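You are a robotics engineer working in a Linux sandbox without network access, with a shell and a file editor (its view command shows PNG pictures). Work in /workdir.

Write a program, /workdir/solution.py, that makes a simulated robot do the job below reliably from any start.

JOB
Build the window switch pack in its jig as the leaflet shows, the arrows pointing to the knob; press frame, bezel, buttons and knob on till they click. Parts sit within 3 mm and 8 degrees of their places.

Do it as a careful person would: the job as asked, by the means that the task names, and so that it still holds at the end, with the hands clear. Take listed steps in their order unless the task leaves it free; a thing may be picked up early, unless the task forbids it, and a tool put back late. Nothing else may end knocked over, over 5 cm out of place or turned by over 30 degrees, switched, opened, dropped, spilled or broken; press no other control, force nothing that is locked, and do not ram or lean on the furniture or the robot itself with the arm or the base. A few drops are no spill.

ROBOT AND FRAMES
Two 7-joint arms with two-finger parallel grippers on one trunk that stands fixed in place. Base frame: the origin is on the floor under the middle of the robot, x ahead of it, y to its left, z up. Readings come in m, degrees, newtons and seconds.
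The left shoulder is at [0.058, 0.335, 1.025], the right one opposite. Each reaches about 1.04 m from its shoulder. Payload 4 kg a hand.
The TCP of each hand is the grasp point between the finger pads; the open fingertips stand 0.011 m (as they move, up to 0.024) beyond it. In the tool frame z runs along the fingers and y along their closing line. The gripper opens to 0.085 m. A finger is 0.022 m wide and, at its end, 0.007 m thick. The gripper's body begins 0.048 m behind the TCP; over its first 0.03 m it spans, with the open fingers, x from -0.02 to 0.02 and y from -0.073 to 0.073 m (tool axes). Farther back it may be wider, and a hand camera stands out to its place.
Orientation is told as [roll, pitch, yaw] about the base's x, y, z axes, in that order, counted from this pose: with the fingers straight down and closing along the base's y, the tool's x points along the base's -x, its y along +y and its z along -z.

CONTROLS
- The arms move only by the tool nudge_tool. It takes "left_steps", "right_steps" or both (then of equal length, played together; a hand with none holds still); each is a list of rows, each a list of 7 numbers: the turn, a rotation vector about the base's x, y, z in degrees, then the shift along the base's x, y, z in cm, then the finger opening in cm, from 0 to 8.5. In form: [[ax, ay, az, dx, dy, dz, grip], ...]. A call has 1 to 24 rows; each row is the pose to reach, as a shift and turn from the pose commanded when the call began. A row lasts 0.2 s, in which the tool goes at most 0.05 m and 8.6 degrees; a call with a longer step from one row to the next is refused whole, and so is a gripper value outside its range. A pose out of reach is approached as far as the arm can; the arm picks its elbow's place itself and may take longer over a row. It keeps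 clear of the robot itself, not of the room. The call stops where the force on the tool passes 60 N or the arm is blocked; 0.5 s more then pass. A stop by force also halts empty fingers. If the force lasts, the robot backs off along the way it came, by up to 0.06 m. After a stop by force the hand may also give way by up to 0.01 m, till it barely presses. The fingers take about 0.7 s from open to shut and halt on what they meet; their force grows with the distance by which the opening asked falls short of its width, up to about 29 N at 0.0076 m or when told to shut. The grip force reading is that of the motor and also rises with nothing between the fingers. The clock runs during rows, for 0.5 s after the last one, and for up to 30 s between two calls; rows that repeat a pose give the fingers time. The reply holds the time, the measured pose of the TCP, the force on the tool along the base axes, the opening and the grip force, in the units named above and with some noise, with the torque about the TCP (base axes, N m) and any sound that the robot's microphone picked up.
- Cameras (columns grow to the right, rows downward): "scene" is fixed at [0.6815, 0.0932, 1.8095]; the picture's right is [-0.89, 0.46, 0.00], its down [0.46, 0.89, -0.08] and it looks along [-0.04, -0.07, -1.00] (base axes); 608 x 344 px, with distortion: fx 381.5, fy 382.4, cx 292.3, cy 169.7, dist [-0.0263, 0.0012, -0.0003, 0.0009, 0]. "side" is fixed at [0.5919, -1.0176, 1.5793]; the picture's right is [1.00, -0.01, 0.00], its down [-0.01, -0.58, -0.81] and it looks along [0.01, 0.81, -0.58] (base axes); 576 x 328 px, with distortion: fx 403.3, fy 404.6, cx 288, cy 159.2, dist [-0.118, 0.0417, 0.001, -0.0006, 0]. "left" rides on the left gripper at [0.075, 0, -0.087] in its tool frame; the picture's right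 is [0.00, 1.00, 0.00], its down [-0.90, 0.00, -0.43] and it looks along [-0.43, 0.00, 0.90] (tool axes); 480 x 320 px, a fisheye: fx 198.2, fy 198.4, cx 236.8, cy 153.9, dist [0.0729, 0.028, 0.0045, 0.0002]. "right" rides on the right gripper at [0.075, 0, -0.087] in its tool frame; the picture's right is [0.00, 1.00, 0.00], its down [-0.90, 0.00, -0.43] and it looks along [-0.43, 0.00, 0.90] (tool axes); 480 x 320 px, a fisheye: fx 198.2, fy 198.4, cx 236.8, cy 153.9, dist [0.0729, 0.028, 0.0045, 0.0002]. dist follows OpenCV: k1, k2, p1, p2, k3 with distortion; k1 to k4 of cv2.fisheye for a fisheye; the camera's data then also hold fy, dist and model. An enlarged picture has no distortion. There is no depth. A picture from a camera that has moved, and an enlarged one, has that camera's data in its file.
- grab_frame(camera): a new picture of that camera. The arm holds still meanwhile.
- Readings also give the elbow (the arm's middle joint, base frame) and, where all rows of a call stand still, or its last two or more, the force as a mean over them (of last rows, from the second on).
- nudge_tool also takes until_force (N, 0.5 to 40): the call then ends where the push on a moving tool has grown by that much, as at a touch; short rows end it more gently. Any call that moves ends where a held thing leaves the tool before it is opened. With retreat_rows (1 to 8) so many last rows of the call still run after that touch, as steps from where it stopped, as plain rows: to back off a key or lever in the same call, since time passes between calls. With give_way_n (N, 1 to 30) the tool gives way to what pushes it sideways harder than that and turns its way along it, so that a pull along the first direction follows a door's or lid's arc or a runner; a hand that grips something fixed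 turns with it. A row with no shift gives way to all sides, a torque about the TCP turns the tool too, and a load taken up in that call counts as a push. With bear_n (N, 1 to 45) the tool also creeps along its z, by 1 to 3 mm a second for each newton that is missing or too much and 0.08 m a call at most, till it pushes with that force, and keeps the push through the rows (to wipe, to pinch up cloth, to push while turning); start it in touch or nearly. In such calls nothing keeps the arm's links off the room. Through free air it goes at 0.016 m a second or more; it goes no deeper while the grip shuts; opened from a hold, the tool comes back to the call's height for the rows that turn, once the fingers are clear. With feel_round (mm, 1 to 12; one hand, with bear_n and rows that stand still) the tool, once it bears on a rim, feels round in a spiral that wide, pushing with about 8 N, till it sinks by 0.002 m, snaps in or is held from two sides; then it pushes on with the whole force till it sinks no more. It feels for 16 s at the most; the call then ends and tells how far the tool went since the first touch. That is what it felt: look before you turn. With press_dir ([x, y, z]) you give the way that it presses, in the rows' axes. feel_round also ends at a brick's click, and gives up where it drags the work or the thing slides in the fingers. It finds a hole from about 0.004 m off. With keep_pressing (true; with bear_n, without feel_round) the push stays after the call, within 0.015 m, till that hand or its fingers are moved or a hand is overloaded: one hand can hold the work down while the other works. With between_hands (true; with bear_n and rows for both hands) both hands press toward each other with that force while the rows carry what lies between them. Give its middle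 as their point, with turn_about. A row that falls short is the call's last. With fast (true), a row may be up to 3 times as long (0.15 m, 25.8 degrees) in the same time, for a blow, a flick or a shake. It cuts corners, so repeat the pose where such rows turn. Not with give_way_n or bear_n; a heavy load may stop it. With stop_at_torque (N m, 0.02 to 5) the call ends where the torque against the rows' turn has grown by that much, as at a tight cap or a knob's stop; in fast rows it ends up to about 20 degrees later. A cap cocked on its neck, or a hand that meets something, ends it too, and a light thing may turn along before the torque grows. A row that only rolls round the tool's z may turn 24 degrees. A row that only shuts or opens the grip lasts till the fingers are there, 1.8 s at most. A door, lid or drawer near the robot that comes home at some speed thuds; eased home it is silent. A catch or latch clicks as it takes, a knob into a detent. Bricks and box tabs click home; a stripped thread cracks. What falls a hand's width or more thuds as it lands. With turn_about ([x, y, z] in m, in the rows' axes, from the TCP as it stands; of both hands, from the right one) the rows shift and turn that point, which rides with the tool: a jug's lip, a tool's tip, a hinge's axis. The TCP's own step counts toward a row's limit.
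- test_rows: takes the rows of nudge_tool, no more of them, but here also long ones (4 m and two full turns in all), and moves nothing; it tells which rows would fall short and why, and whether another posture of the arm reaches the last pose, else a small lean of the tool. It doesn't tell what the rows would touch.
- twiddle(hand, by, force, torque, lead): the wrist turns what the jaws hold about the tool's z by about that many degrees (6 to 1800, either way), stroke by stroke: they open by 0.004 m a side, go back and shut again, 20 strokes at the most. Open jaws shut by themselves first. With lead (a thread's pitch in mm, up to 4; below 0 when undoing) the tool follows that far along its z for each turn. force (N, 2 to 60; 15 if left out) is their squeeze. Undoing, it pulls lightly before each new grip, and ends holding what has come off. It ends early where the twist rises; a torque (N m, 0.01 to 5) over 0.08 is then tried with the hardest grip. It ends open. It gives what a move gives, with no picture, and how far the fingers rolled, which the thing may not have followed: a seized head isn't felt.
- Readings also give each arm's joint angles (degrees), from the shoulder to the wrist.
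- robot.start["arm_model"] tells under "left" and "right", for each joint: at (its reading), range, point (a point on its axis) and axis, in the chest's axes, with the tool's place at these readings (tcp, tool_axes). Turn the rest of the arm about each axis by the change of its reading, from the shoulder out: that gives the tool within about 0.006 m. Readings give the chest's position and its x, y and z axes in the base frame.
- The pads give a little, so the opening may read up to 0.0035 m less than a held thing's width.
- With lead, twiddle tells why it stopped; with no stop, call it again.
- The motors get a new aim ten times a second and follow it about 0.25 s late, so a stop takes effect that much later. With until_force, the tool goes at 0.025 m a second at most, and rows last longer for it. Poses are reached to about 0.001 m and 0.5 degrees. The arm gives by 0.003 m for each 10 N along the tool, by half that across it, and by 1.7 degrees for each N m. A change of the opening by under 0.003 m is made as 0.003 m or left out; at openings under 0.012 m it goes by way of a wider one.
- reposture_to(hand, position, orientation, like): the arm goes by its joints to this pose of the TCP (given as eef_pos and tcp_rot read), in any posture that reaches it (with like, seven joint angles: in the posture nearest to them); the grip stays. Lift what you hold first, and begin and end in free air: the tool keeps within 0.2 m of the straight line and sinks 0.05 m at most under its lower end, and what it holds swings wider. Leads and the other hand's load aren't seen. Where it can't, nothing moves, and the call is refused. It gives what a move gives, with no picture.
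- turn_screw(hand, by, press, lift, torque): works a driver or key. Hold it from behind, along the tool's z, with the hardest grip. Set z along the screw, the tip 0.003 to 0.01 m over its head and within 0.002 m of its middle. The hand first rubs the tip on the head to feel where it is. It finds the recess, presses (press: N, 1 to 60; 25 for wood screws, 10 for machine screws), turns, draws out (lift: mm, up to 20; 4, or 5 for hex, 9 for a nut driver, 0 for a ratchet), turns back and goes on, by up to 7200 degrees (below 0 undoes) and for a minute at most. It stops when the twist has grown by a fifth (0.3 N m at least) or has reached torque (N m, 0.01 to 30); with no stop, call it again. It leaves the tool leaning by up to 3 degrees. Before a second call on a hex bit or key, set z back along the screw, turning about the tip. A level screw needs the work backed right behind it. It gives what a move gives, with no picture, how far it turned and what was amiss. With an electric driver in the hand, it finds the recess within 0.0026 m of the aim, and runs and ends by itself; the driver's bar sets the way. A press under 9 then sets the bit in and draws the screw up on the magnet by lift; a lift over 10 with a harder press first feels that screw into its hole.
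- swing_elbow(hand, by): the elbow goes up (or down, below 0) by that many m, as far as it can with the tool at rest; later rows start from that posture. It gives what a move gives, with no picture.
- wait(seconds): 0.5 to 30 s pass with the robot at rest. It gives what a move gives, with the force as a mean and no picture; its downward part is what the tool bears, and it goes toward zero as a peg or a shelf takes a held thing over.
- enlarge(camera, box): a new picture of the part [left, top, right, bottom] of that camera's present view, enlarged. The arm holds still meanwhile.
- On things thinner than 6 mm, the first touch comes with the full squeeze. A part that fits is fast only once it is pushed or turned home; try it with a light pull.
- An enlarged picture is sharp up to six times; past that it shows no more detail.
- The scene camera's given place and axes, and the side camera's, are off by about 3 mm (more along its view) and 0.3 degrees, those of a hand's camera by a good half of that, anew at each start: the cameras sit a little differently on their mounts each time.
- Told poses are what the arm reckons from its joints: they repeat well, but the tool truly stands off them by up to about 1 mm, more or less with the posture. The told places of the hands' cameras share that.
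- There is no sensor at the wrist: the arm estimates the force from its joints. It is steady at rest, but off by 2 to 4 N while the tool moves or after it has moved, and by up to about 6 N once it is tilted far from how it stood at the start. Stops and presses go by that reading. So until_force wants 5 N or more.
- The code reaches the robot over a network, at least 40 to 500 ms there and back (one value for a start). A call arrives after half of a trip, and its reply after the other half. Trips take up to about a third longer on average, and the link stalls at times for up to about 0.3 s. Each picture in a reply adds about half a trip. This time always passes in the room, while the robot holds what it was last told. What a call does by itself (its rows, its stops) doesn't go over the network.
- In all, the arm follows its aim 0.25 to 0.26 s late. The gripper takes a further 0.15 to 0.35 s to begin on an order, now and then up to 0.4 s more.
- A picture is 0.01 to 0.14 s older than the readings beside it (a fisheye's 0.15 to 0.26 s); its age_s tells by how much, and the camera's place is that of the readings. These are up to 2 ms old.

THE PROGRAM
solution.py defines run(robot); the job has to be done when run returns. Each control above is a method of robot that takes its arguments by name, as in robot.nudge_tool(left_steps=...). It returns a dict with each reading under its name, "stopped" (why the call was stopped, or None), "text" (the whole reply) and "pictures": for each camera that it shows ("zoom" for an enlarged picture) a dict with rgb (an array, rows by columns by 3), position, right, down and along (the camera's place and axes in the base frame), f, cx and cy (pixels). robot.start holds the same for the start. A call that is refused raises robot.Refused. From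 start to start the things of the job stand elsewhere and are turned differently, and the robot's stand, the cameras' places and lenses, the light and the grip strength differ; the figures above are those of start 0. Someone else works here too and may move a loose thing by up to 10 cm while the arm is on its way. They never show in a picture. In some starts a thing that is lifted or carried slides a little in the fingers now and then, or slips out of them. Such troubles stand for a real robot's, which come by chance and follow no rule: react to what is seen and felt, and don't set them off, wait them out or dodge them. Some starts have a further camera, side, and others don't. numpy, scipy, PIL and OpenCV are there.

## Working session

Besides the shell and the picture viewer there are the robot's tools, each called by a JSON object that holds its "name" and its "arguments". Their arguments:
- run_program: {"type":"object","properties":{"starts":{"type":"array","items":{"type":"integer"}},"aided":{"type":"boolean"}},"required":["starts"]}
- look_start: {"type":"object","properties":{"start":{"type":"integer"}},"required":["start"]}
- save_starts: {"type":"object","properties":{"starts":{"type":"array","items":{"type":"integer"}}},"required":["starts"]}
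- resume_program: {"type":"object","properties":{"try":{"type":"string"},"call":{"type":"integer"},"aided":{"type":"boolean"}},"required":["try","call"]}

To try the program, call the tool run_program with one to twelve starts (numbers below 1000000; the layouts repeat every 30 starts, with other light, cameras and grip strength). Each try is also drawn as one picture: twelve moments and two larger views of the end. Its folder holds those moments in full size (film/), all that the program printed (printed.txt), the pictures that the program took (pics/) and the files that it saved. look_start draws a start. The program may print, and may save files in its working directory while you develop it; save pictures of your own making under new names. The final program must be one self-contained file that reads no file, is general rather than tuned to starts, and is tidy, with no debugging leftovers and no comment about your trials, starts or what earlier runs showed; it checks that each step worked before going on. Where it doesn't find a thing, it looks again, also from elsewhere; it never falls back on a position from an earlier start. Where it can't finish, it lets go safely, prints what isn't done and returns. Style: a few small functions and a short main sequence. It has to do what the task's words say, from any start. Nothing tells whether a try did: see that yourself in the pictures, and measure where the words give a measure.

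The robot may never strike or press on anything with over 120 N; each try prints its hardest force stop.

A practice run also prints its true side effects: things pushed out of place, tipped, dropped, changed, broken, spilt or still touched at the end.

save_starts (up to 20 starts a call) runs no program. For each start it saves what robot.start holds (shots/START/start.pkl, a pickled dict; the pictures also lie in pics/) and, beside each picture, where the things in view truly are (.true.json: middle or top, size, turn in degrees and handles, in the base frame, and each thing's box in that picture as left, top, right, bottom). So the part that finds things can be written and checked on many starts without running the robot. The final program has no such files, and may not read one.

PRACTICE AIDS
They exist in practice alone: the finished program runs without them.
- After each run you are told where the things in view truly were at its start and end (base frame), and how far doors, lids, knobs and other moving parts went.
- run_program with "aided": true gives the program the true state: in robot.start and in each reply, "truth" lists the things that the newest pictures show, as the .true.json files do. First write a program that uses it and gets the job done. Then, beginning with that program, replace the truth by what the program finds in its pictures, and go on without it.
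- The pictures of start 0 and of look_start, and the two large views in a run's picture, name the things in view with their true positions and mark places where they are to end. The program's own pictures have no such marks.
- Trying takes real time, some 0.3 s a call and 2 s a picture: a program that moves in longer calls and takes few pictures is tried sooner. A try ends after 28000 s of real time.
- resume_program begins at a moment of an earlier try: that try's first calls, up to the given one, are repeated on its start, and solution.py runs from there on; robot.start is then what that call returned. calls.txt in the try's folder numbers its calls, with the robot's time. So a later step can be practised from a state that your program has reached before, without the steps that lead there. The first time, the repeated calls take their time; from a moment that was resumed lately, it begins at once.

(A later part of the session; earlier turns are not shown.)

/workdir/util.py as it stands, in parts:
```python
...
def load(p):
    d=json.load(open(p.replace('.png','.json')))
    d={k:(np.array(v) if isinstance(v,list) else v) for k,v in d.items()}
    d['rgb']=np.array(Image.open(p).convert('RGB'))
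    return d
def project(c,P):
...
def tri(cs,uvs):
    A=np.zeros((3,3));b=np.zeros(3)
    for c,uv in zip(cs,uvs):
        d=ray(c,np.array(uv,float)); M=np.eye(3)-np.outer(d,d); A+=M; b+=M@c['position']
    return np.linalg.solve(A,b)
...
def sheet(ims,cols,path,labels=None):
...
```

{"name": "run_program", "arguments": {"starts": [0]}}

```text
start 0: the program ran to its end; ended at 146 s after 123 calls; force stops 0; side effects: none; picture: runs/006_start0/film.png
truly, at the start (base frame, m): black base shell middle [0.816, 0.245, 0.734], turned -87.0 degrees; green circuit board middle [0.735, 0.226, 0.74], turned -100.0 degrees; grey keypad middle [0.656, 0.241, 0.737], turned -100.0 degrees; yellow pusher middle [0.577, 0.352, 0.736], turned -95.0 degrees; yellow pusher middle [0.574, 0.322, 0.736], turned -95.0 degrees; yellow pusher middle [0.572, 0.292, 0.736], turned -95.0 degrees; yellow pusher middle [0.569, 0.262, 0.736], turned -95.0 degrees; yellow pusher middle [0.567, 0.232, 0.736], turned -95.0 degrees; yellow pusher middle [0.565, 0.202, 0.736], turned -95.0 degrees; white guide frame middle [0.69, -0.187, 0.741], turned -109.0 degrees; silver bezel middle [0.792, -0.182, 0.726], turned -94.0 degrees; red lock button middle [0.536, -0.108, 0.73], turned -55.0 degrees; green unlock button middle [0.529, -0.181, 0.73], turned -93.0 degrees; black window button middle [0.657, 0.038, 0.73], turned -57.0 degrees; black window button middle [0.568, 0.092, 0.73], turned -48.0 degrees; black window button middle [0.591, -0.021, 0.73], turned -115.0 degrees
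truly, at the end (base frame, m): black base shell middle [0.816, 0.245, 0.734], turned -87.0 degrees; green circuit board middle [0.735, 0.226, 0.74], turned -100.0 degrees; grey keypad middle [0.656, 0.241, 0.737], turned -100.0 degrees; white guide frame middle [0.69, -0.187, 0.741], turned -109.0 degrees; silver bezel middle [0.792, -0.182, 0.726], turned -94.0 degrees; red lock button middle [0.536, -0.108, 0.73], turned -55.0 degrees; green unlock button middle [0.529, -0.181, 0.73], turned -93.0 degrees; black window button middle [0.657, 0.038, 0.73], turned -57.0 degrees; black window button middle [0.568, 0.092, 0.73], turned -48.0 degrees; black window button middle [0.591, -0.021, 0.73], turned -115.0 degrees; black window button middle [0.584, -0.092, 0.73], turned -81.0 degrees; round mirror knob middle [0.543, -0.238, 0.728], turned -87.0 degrees; red plug middle [0.555, -0.372, 0.726], turned 0.0 degrees; red plug middle [0.601, -0.372, 0.726], turned 0.0 degrees; yellow test lead middle [0.741, -0.336, 0.722]; red test lead middle [0.578, -0.489, 0.722]
  0.9] [-0.2  0.1  0.1] [-18.6, 65.2, -71.1, 85.9, 68.2, 83.5, 29.7] [-0.6, 1.1, 0.2] None []
PIC push -90 -10 0.2
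left t 92.3 err [-1.1  1.4 -0.5] [-0.2 -0.1  0. ] [-66.5, 62.1, -103.9, 93.1, 44.2, 89.8, 55.6] [-1.9, 0.9, -0.1] None []
right t 95.5 err [-0.9 -0.2 -1.4] [ 0.4  0.3 -0.2] [-9.7, 56.2, -19.6, 58.8, -9.2, 66.0, 92.6] [2.1, -2.8, -0.2] None []
PIC frame 90 25 0.22
right t 98.7 err [1.  0.3 1.6] [-0.5 -0.1  0.2] [15.9, 58.0, -3.8, 47.2, 7.6, 76.5, 70.0] [-0.5, -1.8, -2.0] None []
PIC frame 90 -5 0.22
right t 102.8 err [-0.9 -1.5  0. ] [ 0.4  0.1 -0.1] [-29.3, 72.1, -33.9, 51.5, -21.2, 76.0, 111.5] [-1.1, -5.2, -1.2] None []
PIC frame 90 55 0.24
right t 107.2 err [0.2 0.1 0.1] [-0.1  0.2  0.2] [41.3, 42.9, 39.7, 95.9, -42.5, 28.9, 18.4] [-0.7, -2.8, -1.9] None []
PIC frame 0 25 0.22
right t 109.6 err [1.  0.3 0.4] [ 0.3 -0.   0. ] [26.7, 54.8, 32.8, 58.8, -27.5, 68.1, 2.3] [-1.5, -0.5, 0.4] None []
PIC frame 0 5 0.22
right t 113.3 err [-0.6 -0.2 -0.4] [-0.1 -0.  -0.6] [28.8, 37.8, 6.5, 126.8, -27.1, -34.1, 4.5] [-0.9, -2.0, 0.1] None []
PIC frame 0 50 0.24
right t 116.4 err [-0.   0.5  0.1] [ 0.2 -0.   0.1] [25.2, 51.8, 21.4, 72.5, -18.2, 34.1, -2.3] [0.8, -1.0, -0.4] None []
PIC bezel 0 25 0.22
right t 119.2 err [ 0.2 -0.3  0.4] [-0.3  0.   0.2] [29.4, 45.8, 15.4, 106.6, -19.8, -17.5, -2.0] [-0.4, -0.3, 0.9] None []
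PIC bezel 0 48 0.24
right t 122.3 err [-0.5  0.4 -0.9] [0.1 0.1 0. ] [-22.3, 59.9, -43.2, 76.6, 22.2, 28.0, 32.9] [1.1, -2.8, 1.6] None []
PIC bezel 45 35 0.22
right t 126.0 err [ 0.3 -0.4  0. ] [-0.3  0.  -0.2] [43.6, 58.0, 37.0, 72.8, -3.5, 34.3, -55.0] [0.0, -1.6, 1.0] None []
PIC bezel -30 35 0.22
right t 129.1 err [ 0.1 -0.4  0.1] [ 0.2  0.2 -0.2] [51.7, 37.8, 23.3, 118.6, 3.8, 5.0, -38.9] [1.8, -4.2, 0.3] None []
PIC btn 0 25 0.18
right t 132.0 err [-0.1  0.2  0.6] [ 0.3 -0.   0.3] [22.3, 51.6, 0.3, 72.9, -4.2, 64.9, -20.3] [-1.1, -1.6, -0.2] None []
PIC btn 0 -10 0.18
right t 134.7 err [-0.1  0.3 -0.6] [-0.1 -0.4 -0. ] [45.5, 40.6, 18.7, 108.7, 5.7, 11.3, -38.7] [0.2, -2.1, -1.4] None []
PIC btn 0 25 0.18
right t 138.9 err [ 0.1 -0.2  0.2] [-0.3 -0.  -0.4] [21.2, 55.5, -19.2, 67.4, 26.2, 66.6, 45.1] [-1.4, -1.0, 1.2] None []
PIC btn 90 -10 0.18
right t 141.8 err [ 0.4 -0.1  0.1] [ 0.1 -0.   0.2] [-34.3, 53.6, -44.3, 96.6, 14.1, 41.8, 82.8] [-1.0, -2.2, -0.8] None []
PIC knob 90 25 0.18
right t 144.5 err [-0.7  0.7 -0.2] [ 0.1 -0.1  0.2] [6.4, 45.3, -19.6, 91.2, 29.5, 53.1, 49.3] [-0.3, -1.7, -0.2] None []
PIC knob 90 -10 0.18
```

```bash
cd /workdir; python3 - <<'E'
from util import *
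fs=sorted(glob.glob('runs/006_start0/pics/*zoom.png'))
ims=[load(f)['rgb'] for f in fs]
lab=list(range(len(ims)))
g=lambda m:(255*(m/255.)**0.6).astype(np.uint8)
sheet([ims[i] if i<8 else g(ims[i]) for i in (1,3,6,7,8,9,10,11,14,15,17,18)],4,'my/a.png',(1,3,6,7,8,9,10,11,14,15,17,18))
k=(20,23,25,26,28,29,30,31,32,35,37,39)
sheet([ims[i] for i in k],4,'my/b.png',k)
E
```

```text
(no output)
```

View /workdir/my/a.png

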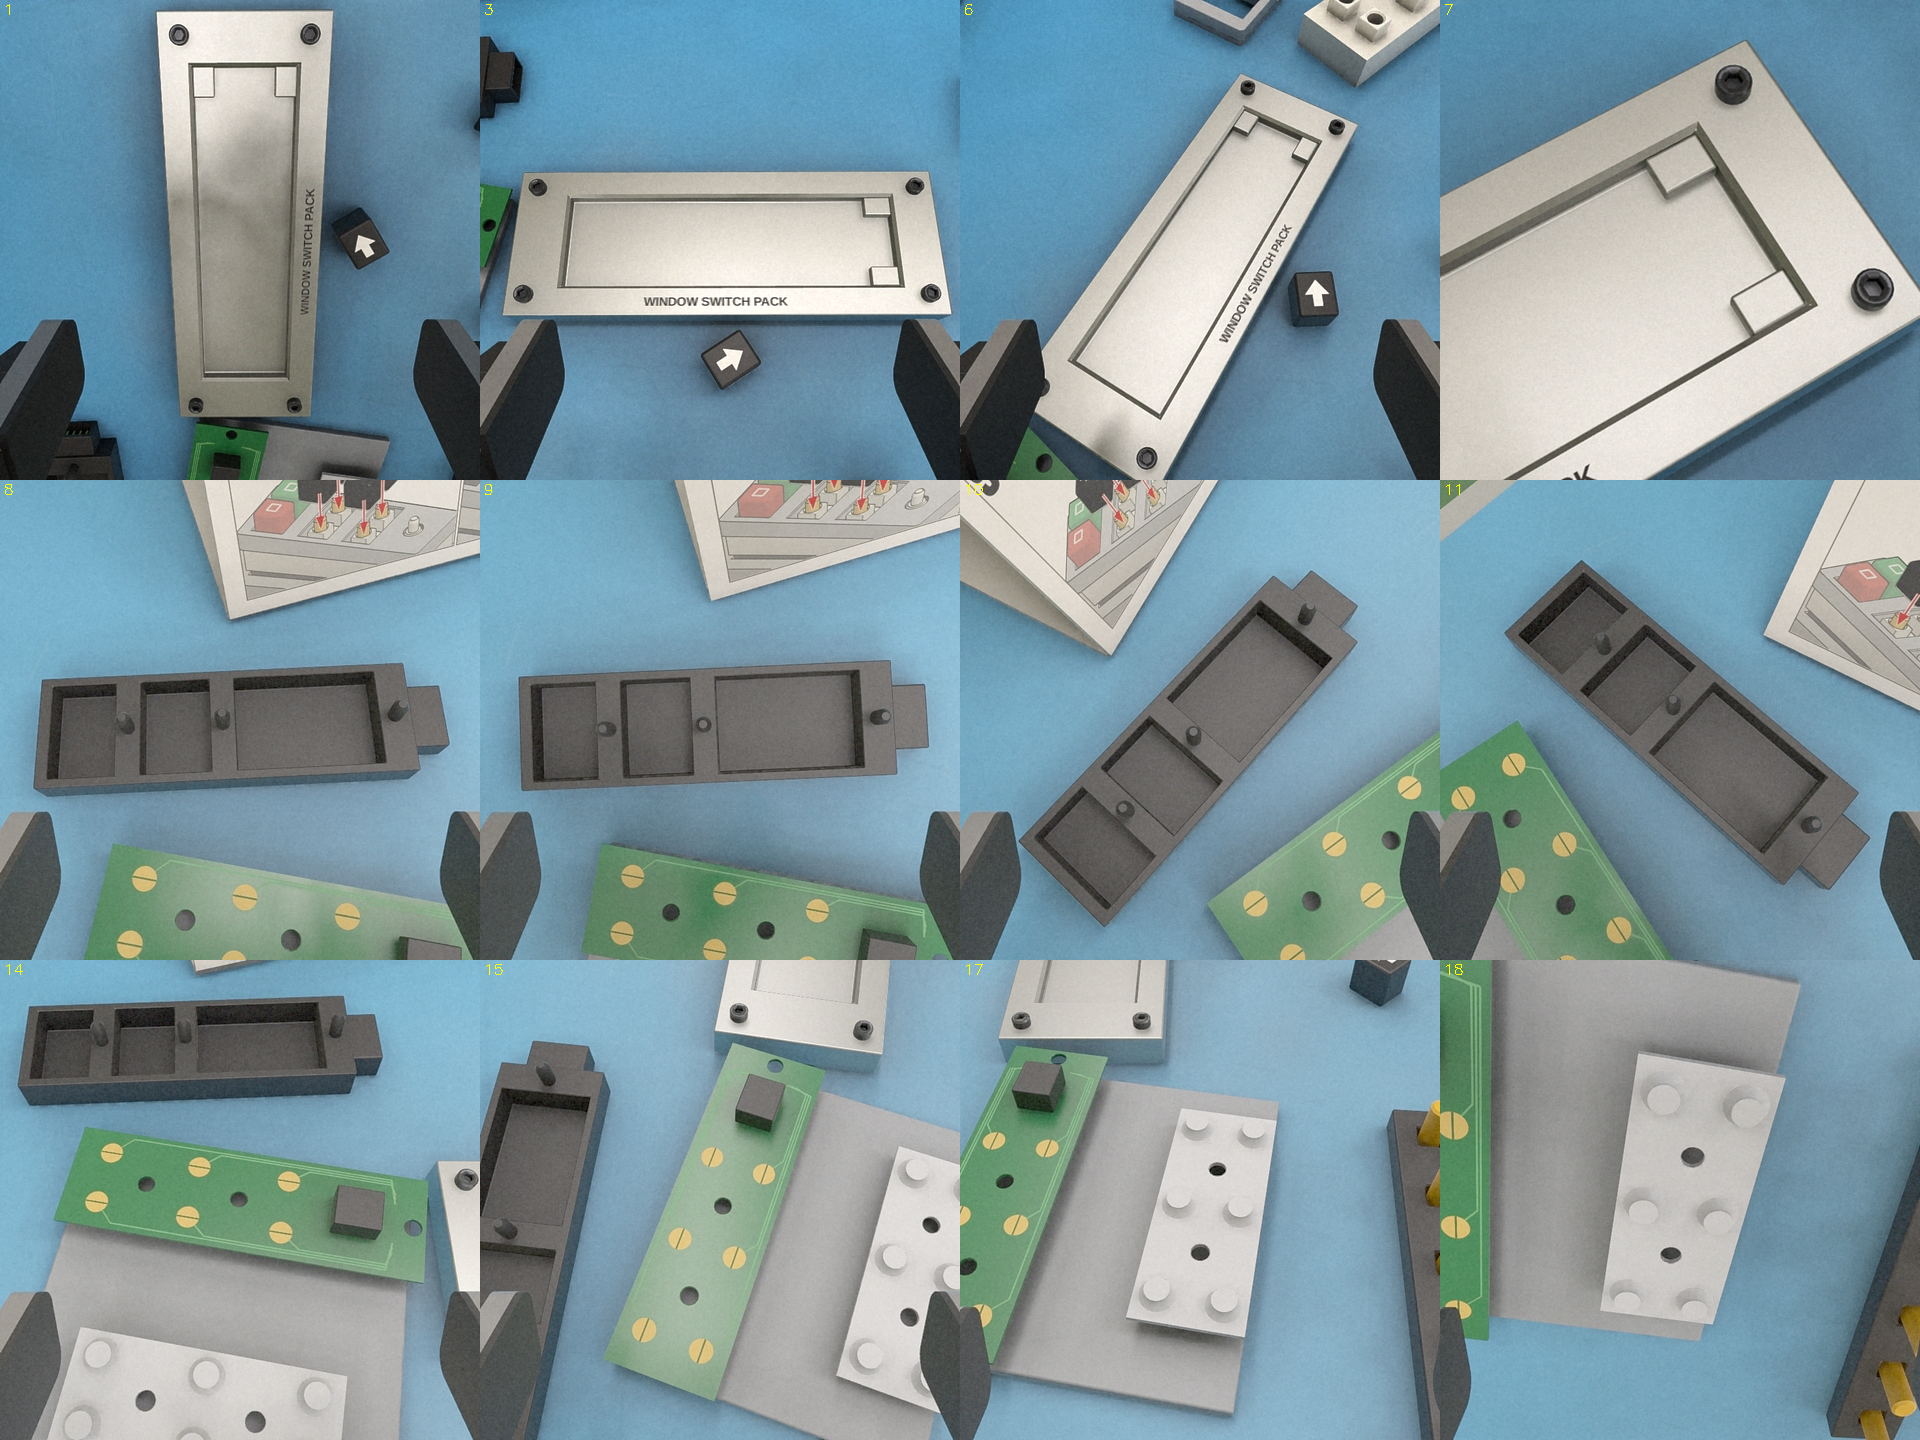

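View /workdir/my/b.png

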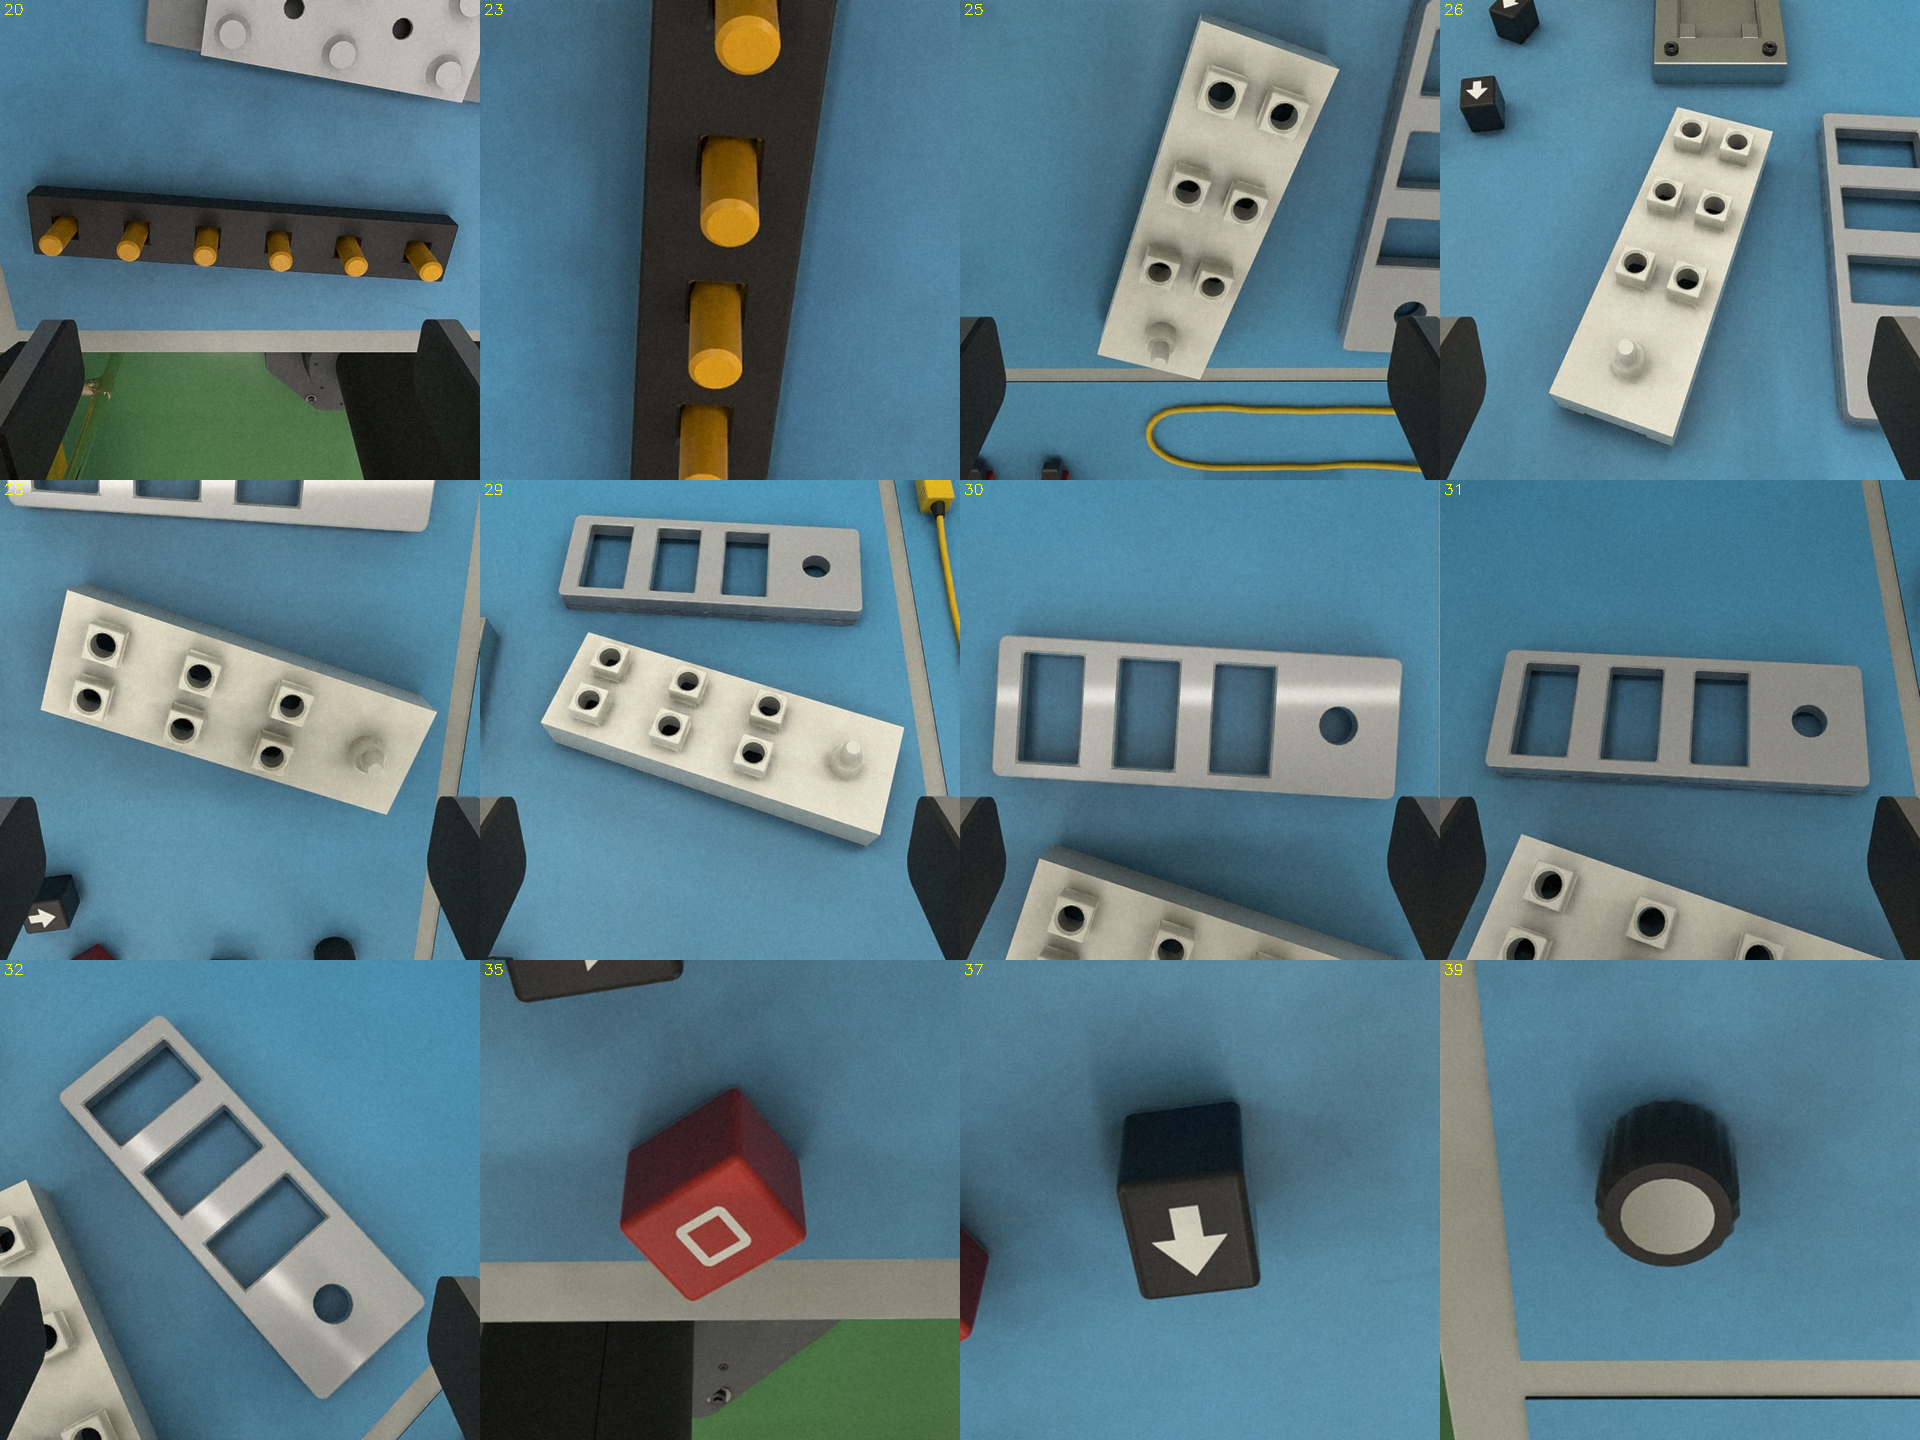

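```bash
cd /workdir; cat >> util.py <<'E'
def ortho(c,x,y,yaw,z,hx,hy,res=0.2,grid=10,gamma=1.0):
    u,v=np.meshgrid(np.arange(-hx,hx,res),np.arange(hy,-hy,-res)); a=np.radians(yaw)
    P=np.stack([x+(u*np.cos(a)-v*np.sin(a))/1e3,y+(u*np.sin(a)+v*np.cos(a))/1e3,0*u+z],-1)
    uv=project(c,P).astype(np.float32)
    im=cv2.remap(c['rgb'],uv[...,0],uv[...,1],cv2.INTER_CUBIC)
    im=(255*(im/255.)**gamma).astype(np.uint8)
    if grid:
        o=im.copy()
        for g in range(-int(hx//grid)*grid,int(hx)+1,grid):
            cv2.line(o,(int((g+hx)/res),0),(int((g+hx)/res),9999),(255,0,255),1); cv2.putText(im,str(g),(int((g+hx)/res)+2,12),0,.4,(255,255,0)); cv2.putText(o,str(g),(int((g+hx)/res)+2,12),0,.4,(255,255,0))
        for g in range(-int(hy//grid)*grid,int(hy)+1,grid):
            cv2.line(o,(0,int((hy-g)/res)),(9999,int((hy-g)/res)),(255,0,255),1)
        im=cv2.addWeighted(im,.7,o,.3,0)
    return im
E
python3 - <<'E'
from util import *
C=[load(f) for f in sorted(glob.glob('runs/006_start0/pics/*zoom.png'))]
print(tri([C[1],C[3]],[(158,12),(929-480,172)]),tri([C[1],C[3]],[(332,11),(951-480,315)]),tri([C[1],C[3]],[(181,416),(524-480,172)]),tri([C[1],C[3]],[(311,416),(503-480,315)]))
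ims=[ortho(C[0],.715,.0385,-90,.737,110,40,.25),ortho(C[9],.816,.245,-87,.738,110,40,.25,gamma=.5),ortho(C[13],.735,.226,-100,.736,110,40,.25),ortho(C[16],.656,.241,-100,.736,110,40,.25),
ortho(C[24],.69,-.187,-109,.742,110,40,.25),ortho(C[24],.69,-.187,-109,.751,110,40,.25),ortho(C[30],.792,-.182,-94,.733,110,40,.25),ortho(C[21],.571,.277,-95,.734,110,40,.25)]
sheet(ims,2,'my/a.png')
E
```

```text
[ 0.74794695 -0.06510793  0.7438111 ] [ 0.67532275 -0.06541882  0.74148985] [0.74818054 0.14089118 0.74516395] [0.67507557 0.14050488 0.74585267]
```

View /workdir/my/a.png

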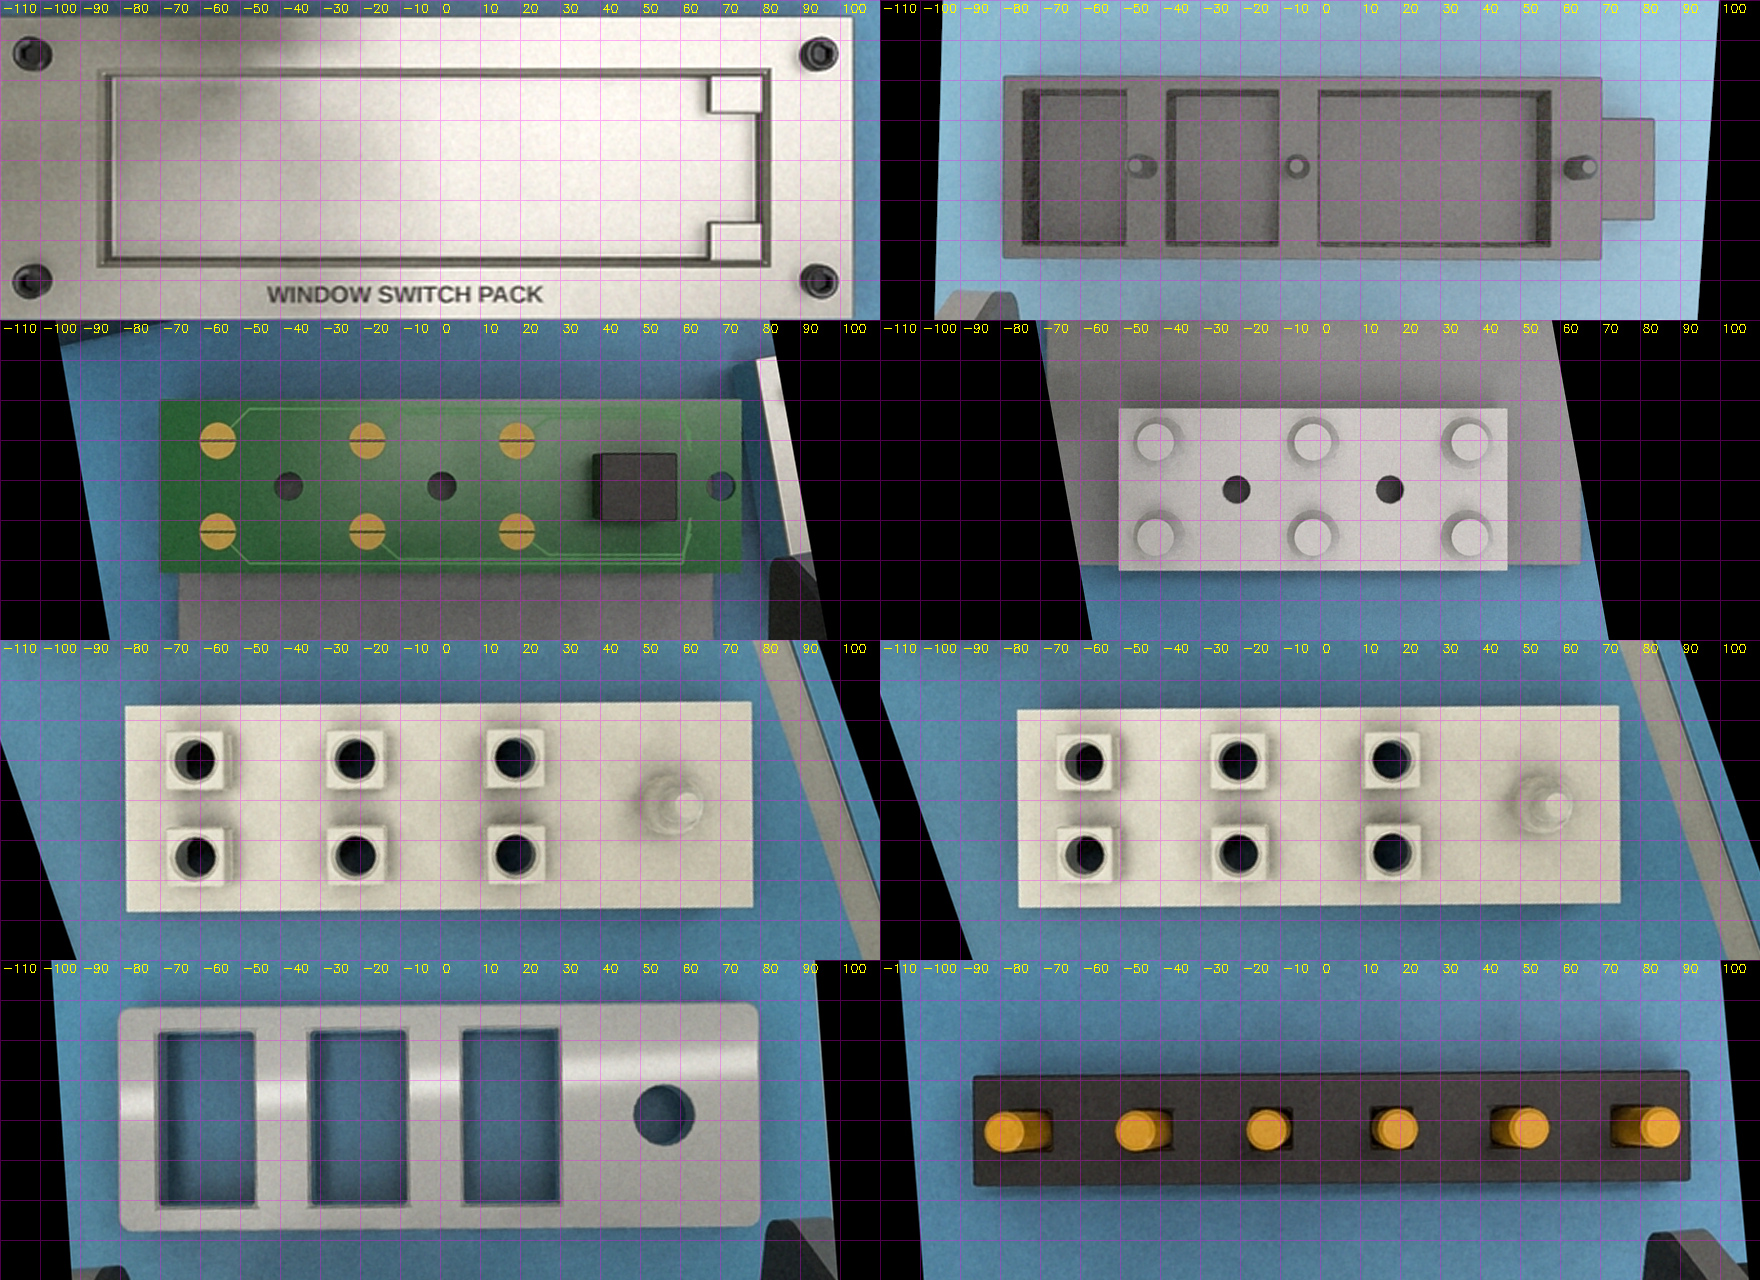

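```bash
cd /workdir; cat > meas.py <<'E'
from util import *
from scipy.optimize import least_squares
from scipy.spatial.transform import Rotation as Rot
def seg(a,b,n):
    a,b=np.array(a,float),np.array(b,float); t=np.linspace(.08,.92,n)[:,None]
    return np.hstack([a+t*(b-a),np.tile((b-a)/np.linalg.norm(b-a),(n,1))])
def rect(x0,x1,y0,y1,z,nx=12,ny=6,sides='0123',cut=0):
    c=cut
    S=[seg((x0+c,y0,z),(x1-c,y0,z),nx),seg((x1,y0+c,z),(x1,y1-c,z),ny),seg((x1-c,y1,z),(x0+c,y1,z),nx),seg((x0,y1-c,z),(x0,y0+c,z),ny)]
    return np.vstack([S[int(k)] for k in sides])
def circ(x,y,z,r,n=12):
    a=np.arange(n)*2*np.pi/n; o=0*a
    return np.stack([x+r*np.cos(a),y+r*np.sin(a),z+o,-np.sin(a),np.cos(a),o],1)
def world(E,pose):
    R=Rot.from_euler('z',pose[3],degrees=True).as_matrix()
    return E[:,:3]@R.T/1e3+np.array(pose[:3])/1e3, E[:,3:]@R.T
def adj(c,d):
    A=np.array([c['right'],c['down'],c['along']]).T
    B=A@Rot.from_rotvec(d[3:],degrees=True).as_matrix()
    o=dict(c); o['position']=c['position']+A@d[:3]/1e3; o['right'],o['down'],o['along']=B.T
    return o
def search(c,P,T,R):
    if 'fl' not in c: c['fl']=cv2.GaussianBlur(np.sqrt(c['rgb'].astype(np.float32)*255),(0,0),.7)
    u=project(c,P); t=project(c,P+T*1e-4)-u; t/=np.linalg.norm(t,axis=1,keepdims=True); n=t[:,::-1]*[1,-1]
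    s=np.arange(-R-1,R+1.01,.25)
    pr=0
    for k in (-1.5,0,1.5):
        q=(u[:,None]+s[None,:,None]*n[:,None]+k*t[:,None]).astype(np.float32)
        pr=pr+cv2.remap(c['fl'],q[...,0],q[...,1],cv2.INTER_LINEAR,borderMode=cv2.BORDER_REPLICATE)/3
    g=np.linalg.norm(pr[:,4:]-pr[:,:-4],axis=2); s=s[2:-2]
    pk=(g[:,1:-1]>=g[:,2:])&(g[:,1:-1]>g[:,:-2])
    sc=pk*np.minimum(g[:,1:-1],25)**.7*np.exp(-.5*(s[1:-1]/(R*.7))**2)
    k=sc.argmax(1)+1; i=np.arange(len(k))
    a,b,d=g[i,k-1],g[i,k],g[i,k+1]
    off=s[k]+.25*np.clip(.5*(a-d)/np.minimum(a-2*b+d,-1e-6),-1,1)
    ok=(sc.max(1)>0)&(b>3)&(u.min(1)>3)&(u.max(1)<476)
    return u+off[:,None]*n,n,ok
def joint(C,objs,he0,ranges=(9,6,4,3,2,2)):
    names=[];x0=[];sig=[]
    def add(n,v,s): names.append(n);x0.append(v);sig.append(s)
    for k in range(6): add(f'he{k}',he0[k],2 if k<3 else .3)
    views=sorted({v for o in objs.values() for v in o['views']})
    for v in views:
        for k in range(6): add(f'v{v}_{k}',0,.25 if k<3 else .05)
    for n,o in objs.items():
        for k in range(4): add(f'{n}.p{k}',o['pose'][k],[5,5,o.get('sz',1),3][k])
        for k,v in o['par'].items(): add(f'{n}.{k}',*(v if isinstance(v,tuple) else (v,3)))
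    x0=np.array(x0,float);sig=np.array(sig);ix={n:i for i,n in enumerate(names)}
    def geo(x):
        out=[]
        for n,o in objs.items():
            E=o['fn'](**{k:x[ix[f'{n}.{k}']] for k in o['par']}); P,T=world(E,x[ix[n+'.p0']:ix[n+'.p0']+4])
            for v in o['views']: out.append((v,adj(C[v],x[:6]+x[ix[f'v{v}_0']:ix[f'v{v}_0']+6]),P,T))
        return out
    x=x0.copy()
    for v in views: search(C[v],np.zeros((1,3)),np.ones((1,3)),2)
    for R in ranges:
        M=[search(c,P,T,R*c['f']/550) for v,c,P,T in geo(x)]
        def res(x): return np.concatenate([(((project(c,P)-m[0])*m[1]).sum(1)*550/c['f'])[m[2]] for (v,c,P,T),m in zip(geo(x),M)])
        r=res(x); J=np.stack([(res(x+np.eye(len(x))[k]*1e-3)-r)/1e-3 for k in range(len(x))],1)
        dx=np.zeros(len(x))
        for it in range(15):
            e=r+J@dx; w=1/(1+(e/(R/5))**2)/.5**2
            H=J.T@(J*w[:,None])+np.diag(1/sig**2)
            dx=np.linalg.solve(H,-J.T@(w*r)-(x-x0)/sig**2)
        x+=dx
    print('median res',np.median(abs(e)),'he',np.round(x[:6],2),'view dev rms',np.round(np.sqrt((x[6:6+6*len(views)].reshape(-1,6)**2).mean(0)),2))
    for n,o in objs.items():
        print(n,np.round(x[ix[n+'.p0']:ix[n+'.p0']+4],2),' '.join(f"{k}={x[ix[n+'.'+k]]:.2f}" for k in o['par']))
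    ims=[]
    for v,c,P,T in geo(x):
        im=np.sqrt(c['rgb']/255.)*255; im=np.ascontiguousarray(im.astype(np.uint8))
        for u in project(c,P): cv2.circle(im,tuple(np.round(u*16).astype(int)),12,(255,0,0),-1,cv2.LINE_AA,4)
        ims.append(im)
    return ims,x[:6]
E
cat > m1.py <<'E'
from meas import *
C=[load(f) for f in sorted(glob.glob('runs/006_start0/pics/*zoom.png'))]
def jig(L,W,H,a,b,w,bx,by,bz,br,kx,ky,kz):
    return np.vstack([rect(-L/2,L/2,-W/2,W/2,H,24,8),rect(a,b,-w/2,w/2,H,20,6)]+[circ(i*bx,j*by,bz,br) for i in(-1,1) for j in(-1,1)]+[seg((kx,j*ky,kz),(kx+12,j*ky,kz),5) for j in(-1,1)]+[seg((kx,j*ky,kz),(kx,j*(ky+8),kz),5) for j in(-1,1)])
def shell(L,W,H,cx,cw,cz,iw,a0,a1,b0,b1,c0,c1,p0,p1,p2,pz,pr):
    return np.vstack([rect(-L/2,L/2,-W/2,W/2,H,24,8,'023'),seg((L/2,-W/2,H),(L/2,-13,H),3),seg((L/2,W/2,H),(L/2,13,H),3),rect(L/2+2,cx,-cw/2,cw/2,cz,4,6,'012'),rect(a0,a1,-iw/2,iw/2,H,5,8),rect(b0,b1,-iw/2,iw/2,H,5,8),rect(c0,c1,-iw/2,iw/2,H,10,8)]+[circ(p,0,pz,pr,8) for p in(p0,p1,p2)])
def board(L,W,H,x0,x1,x2,y,r,h0,h1,h2,hr,c0,c1,cw,cz):
    return np.vstack([rect(-L/2,L/2,-W/2,W/2,H,24,8)]+[circ(x,j*y,H,r,10) for x in(x0,x1,x2) for j in(-1,1)]+[circ(x,0,H,hr) for x in(h0,h1,h2)]+[rect(c0,c1,-cw/2,cw/2,cz,5,5)])
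def keypad(L,W,H,x0,x1,x2,y,r,z,h0,h1,hr):
    return np.vstack([rect(-L/2,L/2,-W/2,W/2,H,20,8)]+[circ(x,j*y,z,r,10) for x in(x0,x1,x2) for j in(-1,1)]+[circ(x,0,H,hr) for x in(h0,h1)])
def rack(L,W,H,pitch,z,r,s):
    return np.vstack([rect(-L/2,L/2,-W/2,W/2,H,20,4)]+[circ((k-2.5)*pitch,0,z,r) for k in range(6)])
objs=dict(
 jig=dict(fn=jig,views=range(8),pose=(713,38.5,720,-90),sz=.01,par=dict(L=210,W=75,H=20,a=-83,b=83,w=49,bx=96,by=28,bz=23,br=4.2,kx=68,ky=13.5,kz=18)),
 shell=dict(fn=shell,views=range(8,12),pose=(816-.4,245+7,720,-87),sz=.01,par=dict(L=150,W=46,H=16,cx=89,cw=25,cz=14,iw=38,a0=-70,a1=-44,b0=-34,b1=-6,c0=4,c1=62,p0=-39,p1=-1,p2=69,pz=28,pr=1.7)),
 board=dict(fn=board,views=range(12,16),pose=(735,226,734,-100),sz=.01,par=dict(L=144,W=43,H=2,x0=-58,x1=-21,x2=17,y=11.3,r=4.5,h0=-40,h1=-2,h2=67,hr=3.5,c0=37,c1=55,cw=16,cz=13)),
 keypad=dict(fn=keypad,views=range(16,20),pose=(656,241,734,-100),sz=.01,par=dict(L=96,W=40,H=2,x0=-38,x1=0,x2=38,y=11.5,r=4.5,z=6,h0=-19,h1=19,hr=3.5)),
 rack=dict(fn=rack,views=range(20,24),pose=(570.7,277,720,-95),sz=.01,par=dict(L=178,W=27,H=14,pitch=30,z=30,r=4.4,s=10)))
ims,he=joint(C,objs,np.zeros(6),(12,9,6,4,3,2,2))
sheet([ims[i] for i in (3,7,8,14,17,20)],3,'my/a.png')
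def frame(L,W,H,x0,x1,x2,y,s,z,r,kx,kz,kr):
    return np.vstack([rect(-L/2,L/2,-W/2,W/2,H,24,8)]+[circ(x,j*y,z,r,12) for x in(x0,x1,x2) for j in(-1,1)]+[rect(x-s/2,x+s/2,j*y-s/2,j*y+s/2,z,3,3) for x in(x0,x1,x2) for j in(-1,1)]+[circ(kx,0,kz,kr)])
def bezel(L,W,H,x0,x1,x2,a,b,kx,kr):
    return np.vstack([rect(-L/2,L/2,-W/2,W/2,H,24,8,cut=3)]+[rect(x-a/2,x+a/2,-b/2,b/2,H,5,8) for x in(x0,x1,x2)]+[circ(kx,0,H,kr,16)])
def btn(L,W,H,o,i): return np.vstack([rect(-L/2,L/2,-W/2,W/2,H,8,8,cut=1),rect(-o,o,-o,o,H,4,4,cut=1),rect(-i,i,-i,i,H,4,4)])
def arrow(L,W,H,t,s,e,hw,sw): return np.vstack([rect(-L/2,L/2,-W/2,W/2,H,8,8,cut=1),seg((t,0,H),(s,hw,H),5),seg((t,0,H),(s,-hw,H),5),seg((s,hw,H),(s,sw,H),3),seg((s,-hw,H),(s,-sw,H),3),rect(e,s,-sw,sw,H,4,3,'023')])
def knob(H,r,R): return np.vstack([circ(0,0,H,r,24),circ(0,0,H,R,24)])
objs=dict(
 frame=dict(fn=frame,views=range(24,30),pose=(690,-187,720,-109),sz=.01,par=dict(L=155,W=51,H=23,x0=-58,x1=-20,x2=18,y=11.5,s=13.5,z=32,r=5.5,kx=57,kz=42,kr=3)),
 bezel=dict(fn=bezel,views=range(30,34),pose=(792,-182,720,-94),sz=.01,par=dict(L=160,W=56,H=13,x0=-58,x1=-20,x2=18,a=24,b=44,kx=56,kr=7.5)),
 btn=dict(fn=btn,views=(34,35),pose=(536,-108,720,-55),sz=.01,par=dict(L=21,W=18,H=21,o=4.4,i=3)),
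 arrow=dict(fn=arrow,views=(36,37),pose=(584,-92,720,-81),sz=.01,par=dict(L=21,W=18,H=21,t=7,s=0,e=-6,hw=6,sw=2.2)),
 knob=dict(fn=knob,views=(38,39),pose=(543,-238,720,-81),sz=.01,par=dict(H=16,r=7,R=10)))
ims,he=joint(C,objs,np.zeros(6),(12,9,6,4,3,2,2))
sheet([ims[i] for i in (1,5,7,11,13,15)],3,'my/b.png')
E
python3 m1.py; python3 -c "
from util import *
sheet([np.array(Image.open(f'my/{k}.png')) for k in 'ab'],1,'my/c.png')"
```

```text
median res 0.15520160918255133 he [-2.32 -1.58  1.37  0.13 -0.04  0.07] view dev rms [0.16 0.08 0.13 0.01 0.03 0.02]
jig [715.55  39.99 720.   -90.1 ] L=212.61 W=75.17 H=16.81 a=-81.83 b=84.11 w=49.72 bx=97.05 by=28.00 bz=19.31 br=4.36 kx=70.32 ky=13.68 kz=16.28
shell [-39.  -1.  69.  28.] L=150.00 W=46.00 H=16.00 cx=89.00 cw=25.00 cz=14.00 iw=38.00 a0=-70.00 a1=-44.00 b0=-34.00 b1=-6.00 c0=4.00 c1=62.00 p0=-39.00 p1=-1.00 p2=69.00 pz=28.00 pr=1.70
board [ 735.09  226.22  734.   -100.09] L=144.21 W=43.13 H=2.54 x0=-57.56 x1=-20.50 x2=16.51 y=11.23 r=4.45 h0=-40.04 h1=-2.04 h2=67.01 hr=3.55 c0=35.41 c1=53.02 cw=15.97 cz=13.35
keypad [ 656.58  241.23  734.   -100.05] L=96.14 W=40.15 H=2.83 x0=-38.01 x1=-0.01 x2=38.00 y=11.50 r=4.39 z=7.07 h0=-18.95 h1=19.01 hr=3.38
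rack [571.04 277.24 720.   -94.63] L=178.89 W=27.71 H=13.12 pitch=30.00 z=29.89 r=4.53 s=10.00
median res 0.1323497701548943 he [ 0.85  1.07  1.66 -0.1  -0.06  0.04] view dev rms [0.06 0.06 0.13 0.02 0.01 0.01]
frame [ 689.35 -187.79  720.   -108.62] L=155.20 W=51.07 H=22.69 x0=-58.08 x1=-20.04 x2=18.04 y=11.50 s=13.54 z=31.94 r=4.64 kx=56.06 kz=41.65 kr=2.77
bezel [ 791.25 -182.33  720.    -93.54] L=159.79 W=55.82 H=12.07 x0=-57.87 x1=-19.98 x2=17.93 a=23.94 b=43.49 kx=56.10 kr=7.56
btn [ 536.01 -108.55  720.    -54.77] L=21.51 W=18.26 H=21.34 o=4.29 i=4.23
arrow [583.51 -93.06 720.   -81.15] L=21.57 W=18.23 H=21.19 t=6.39 s=-0.82 e=-6.47 hw=5.72 sw=2.12
knob [ 542.   -238.71  720.    -81.  ] H=16.05 r=7.02 R=9.63
```

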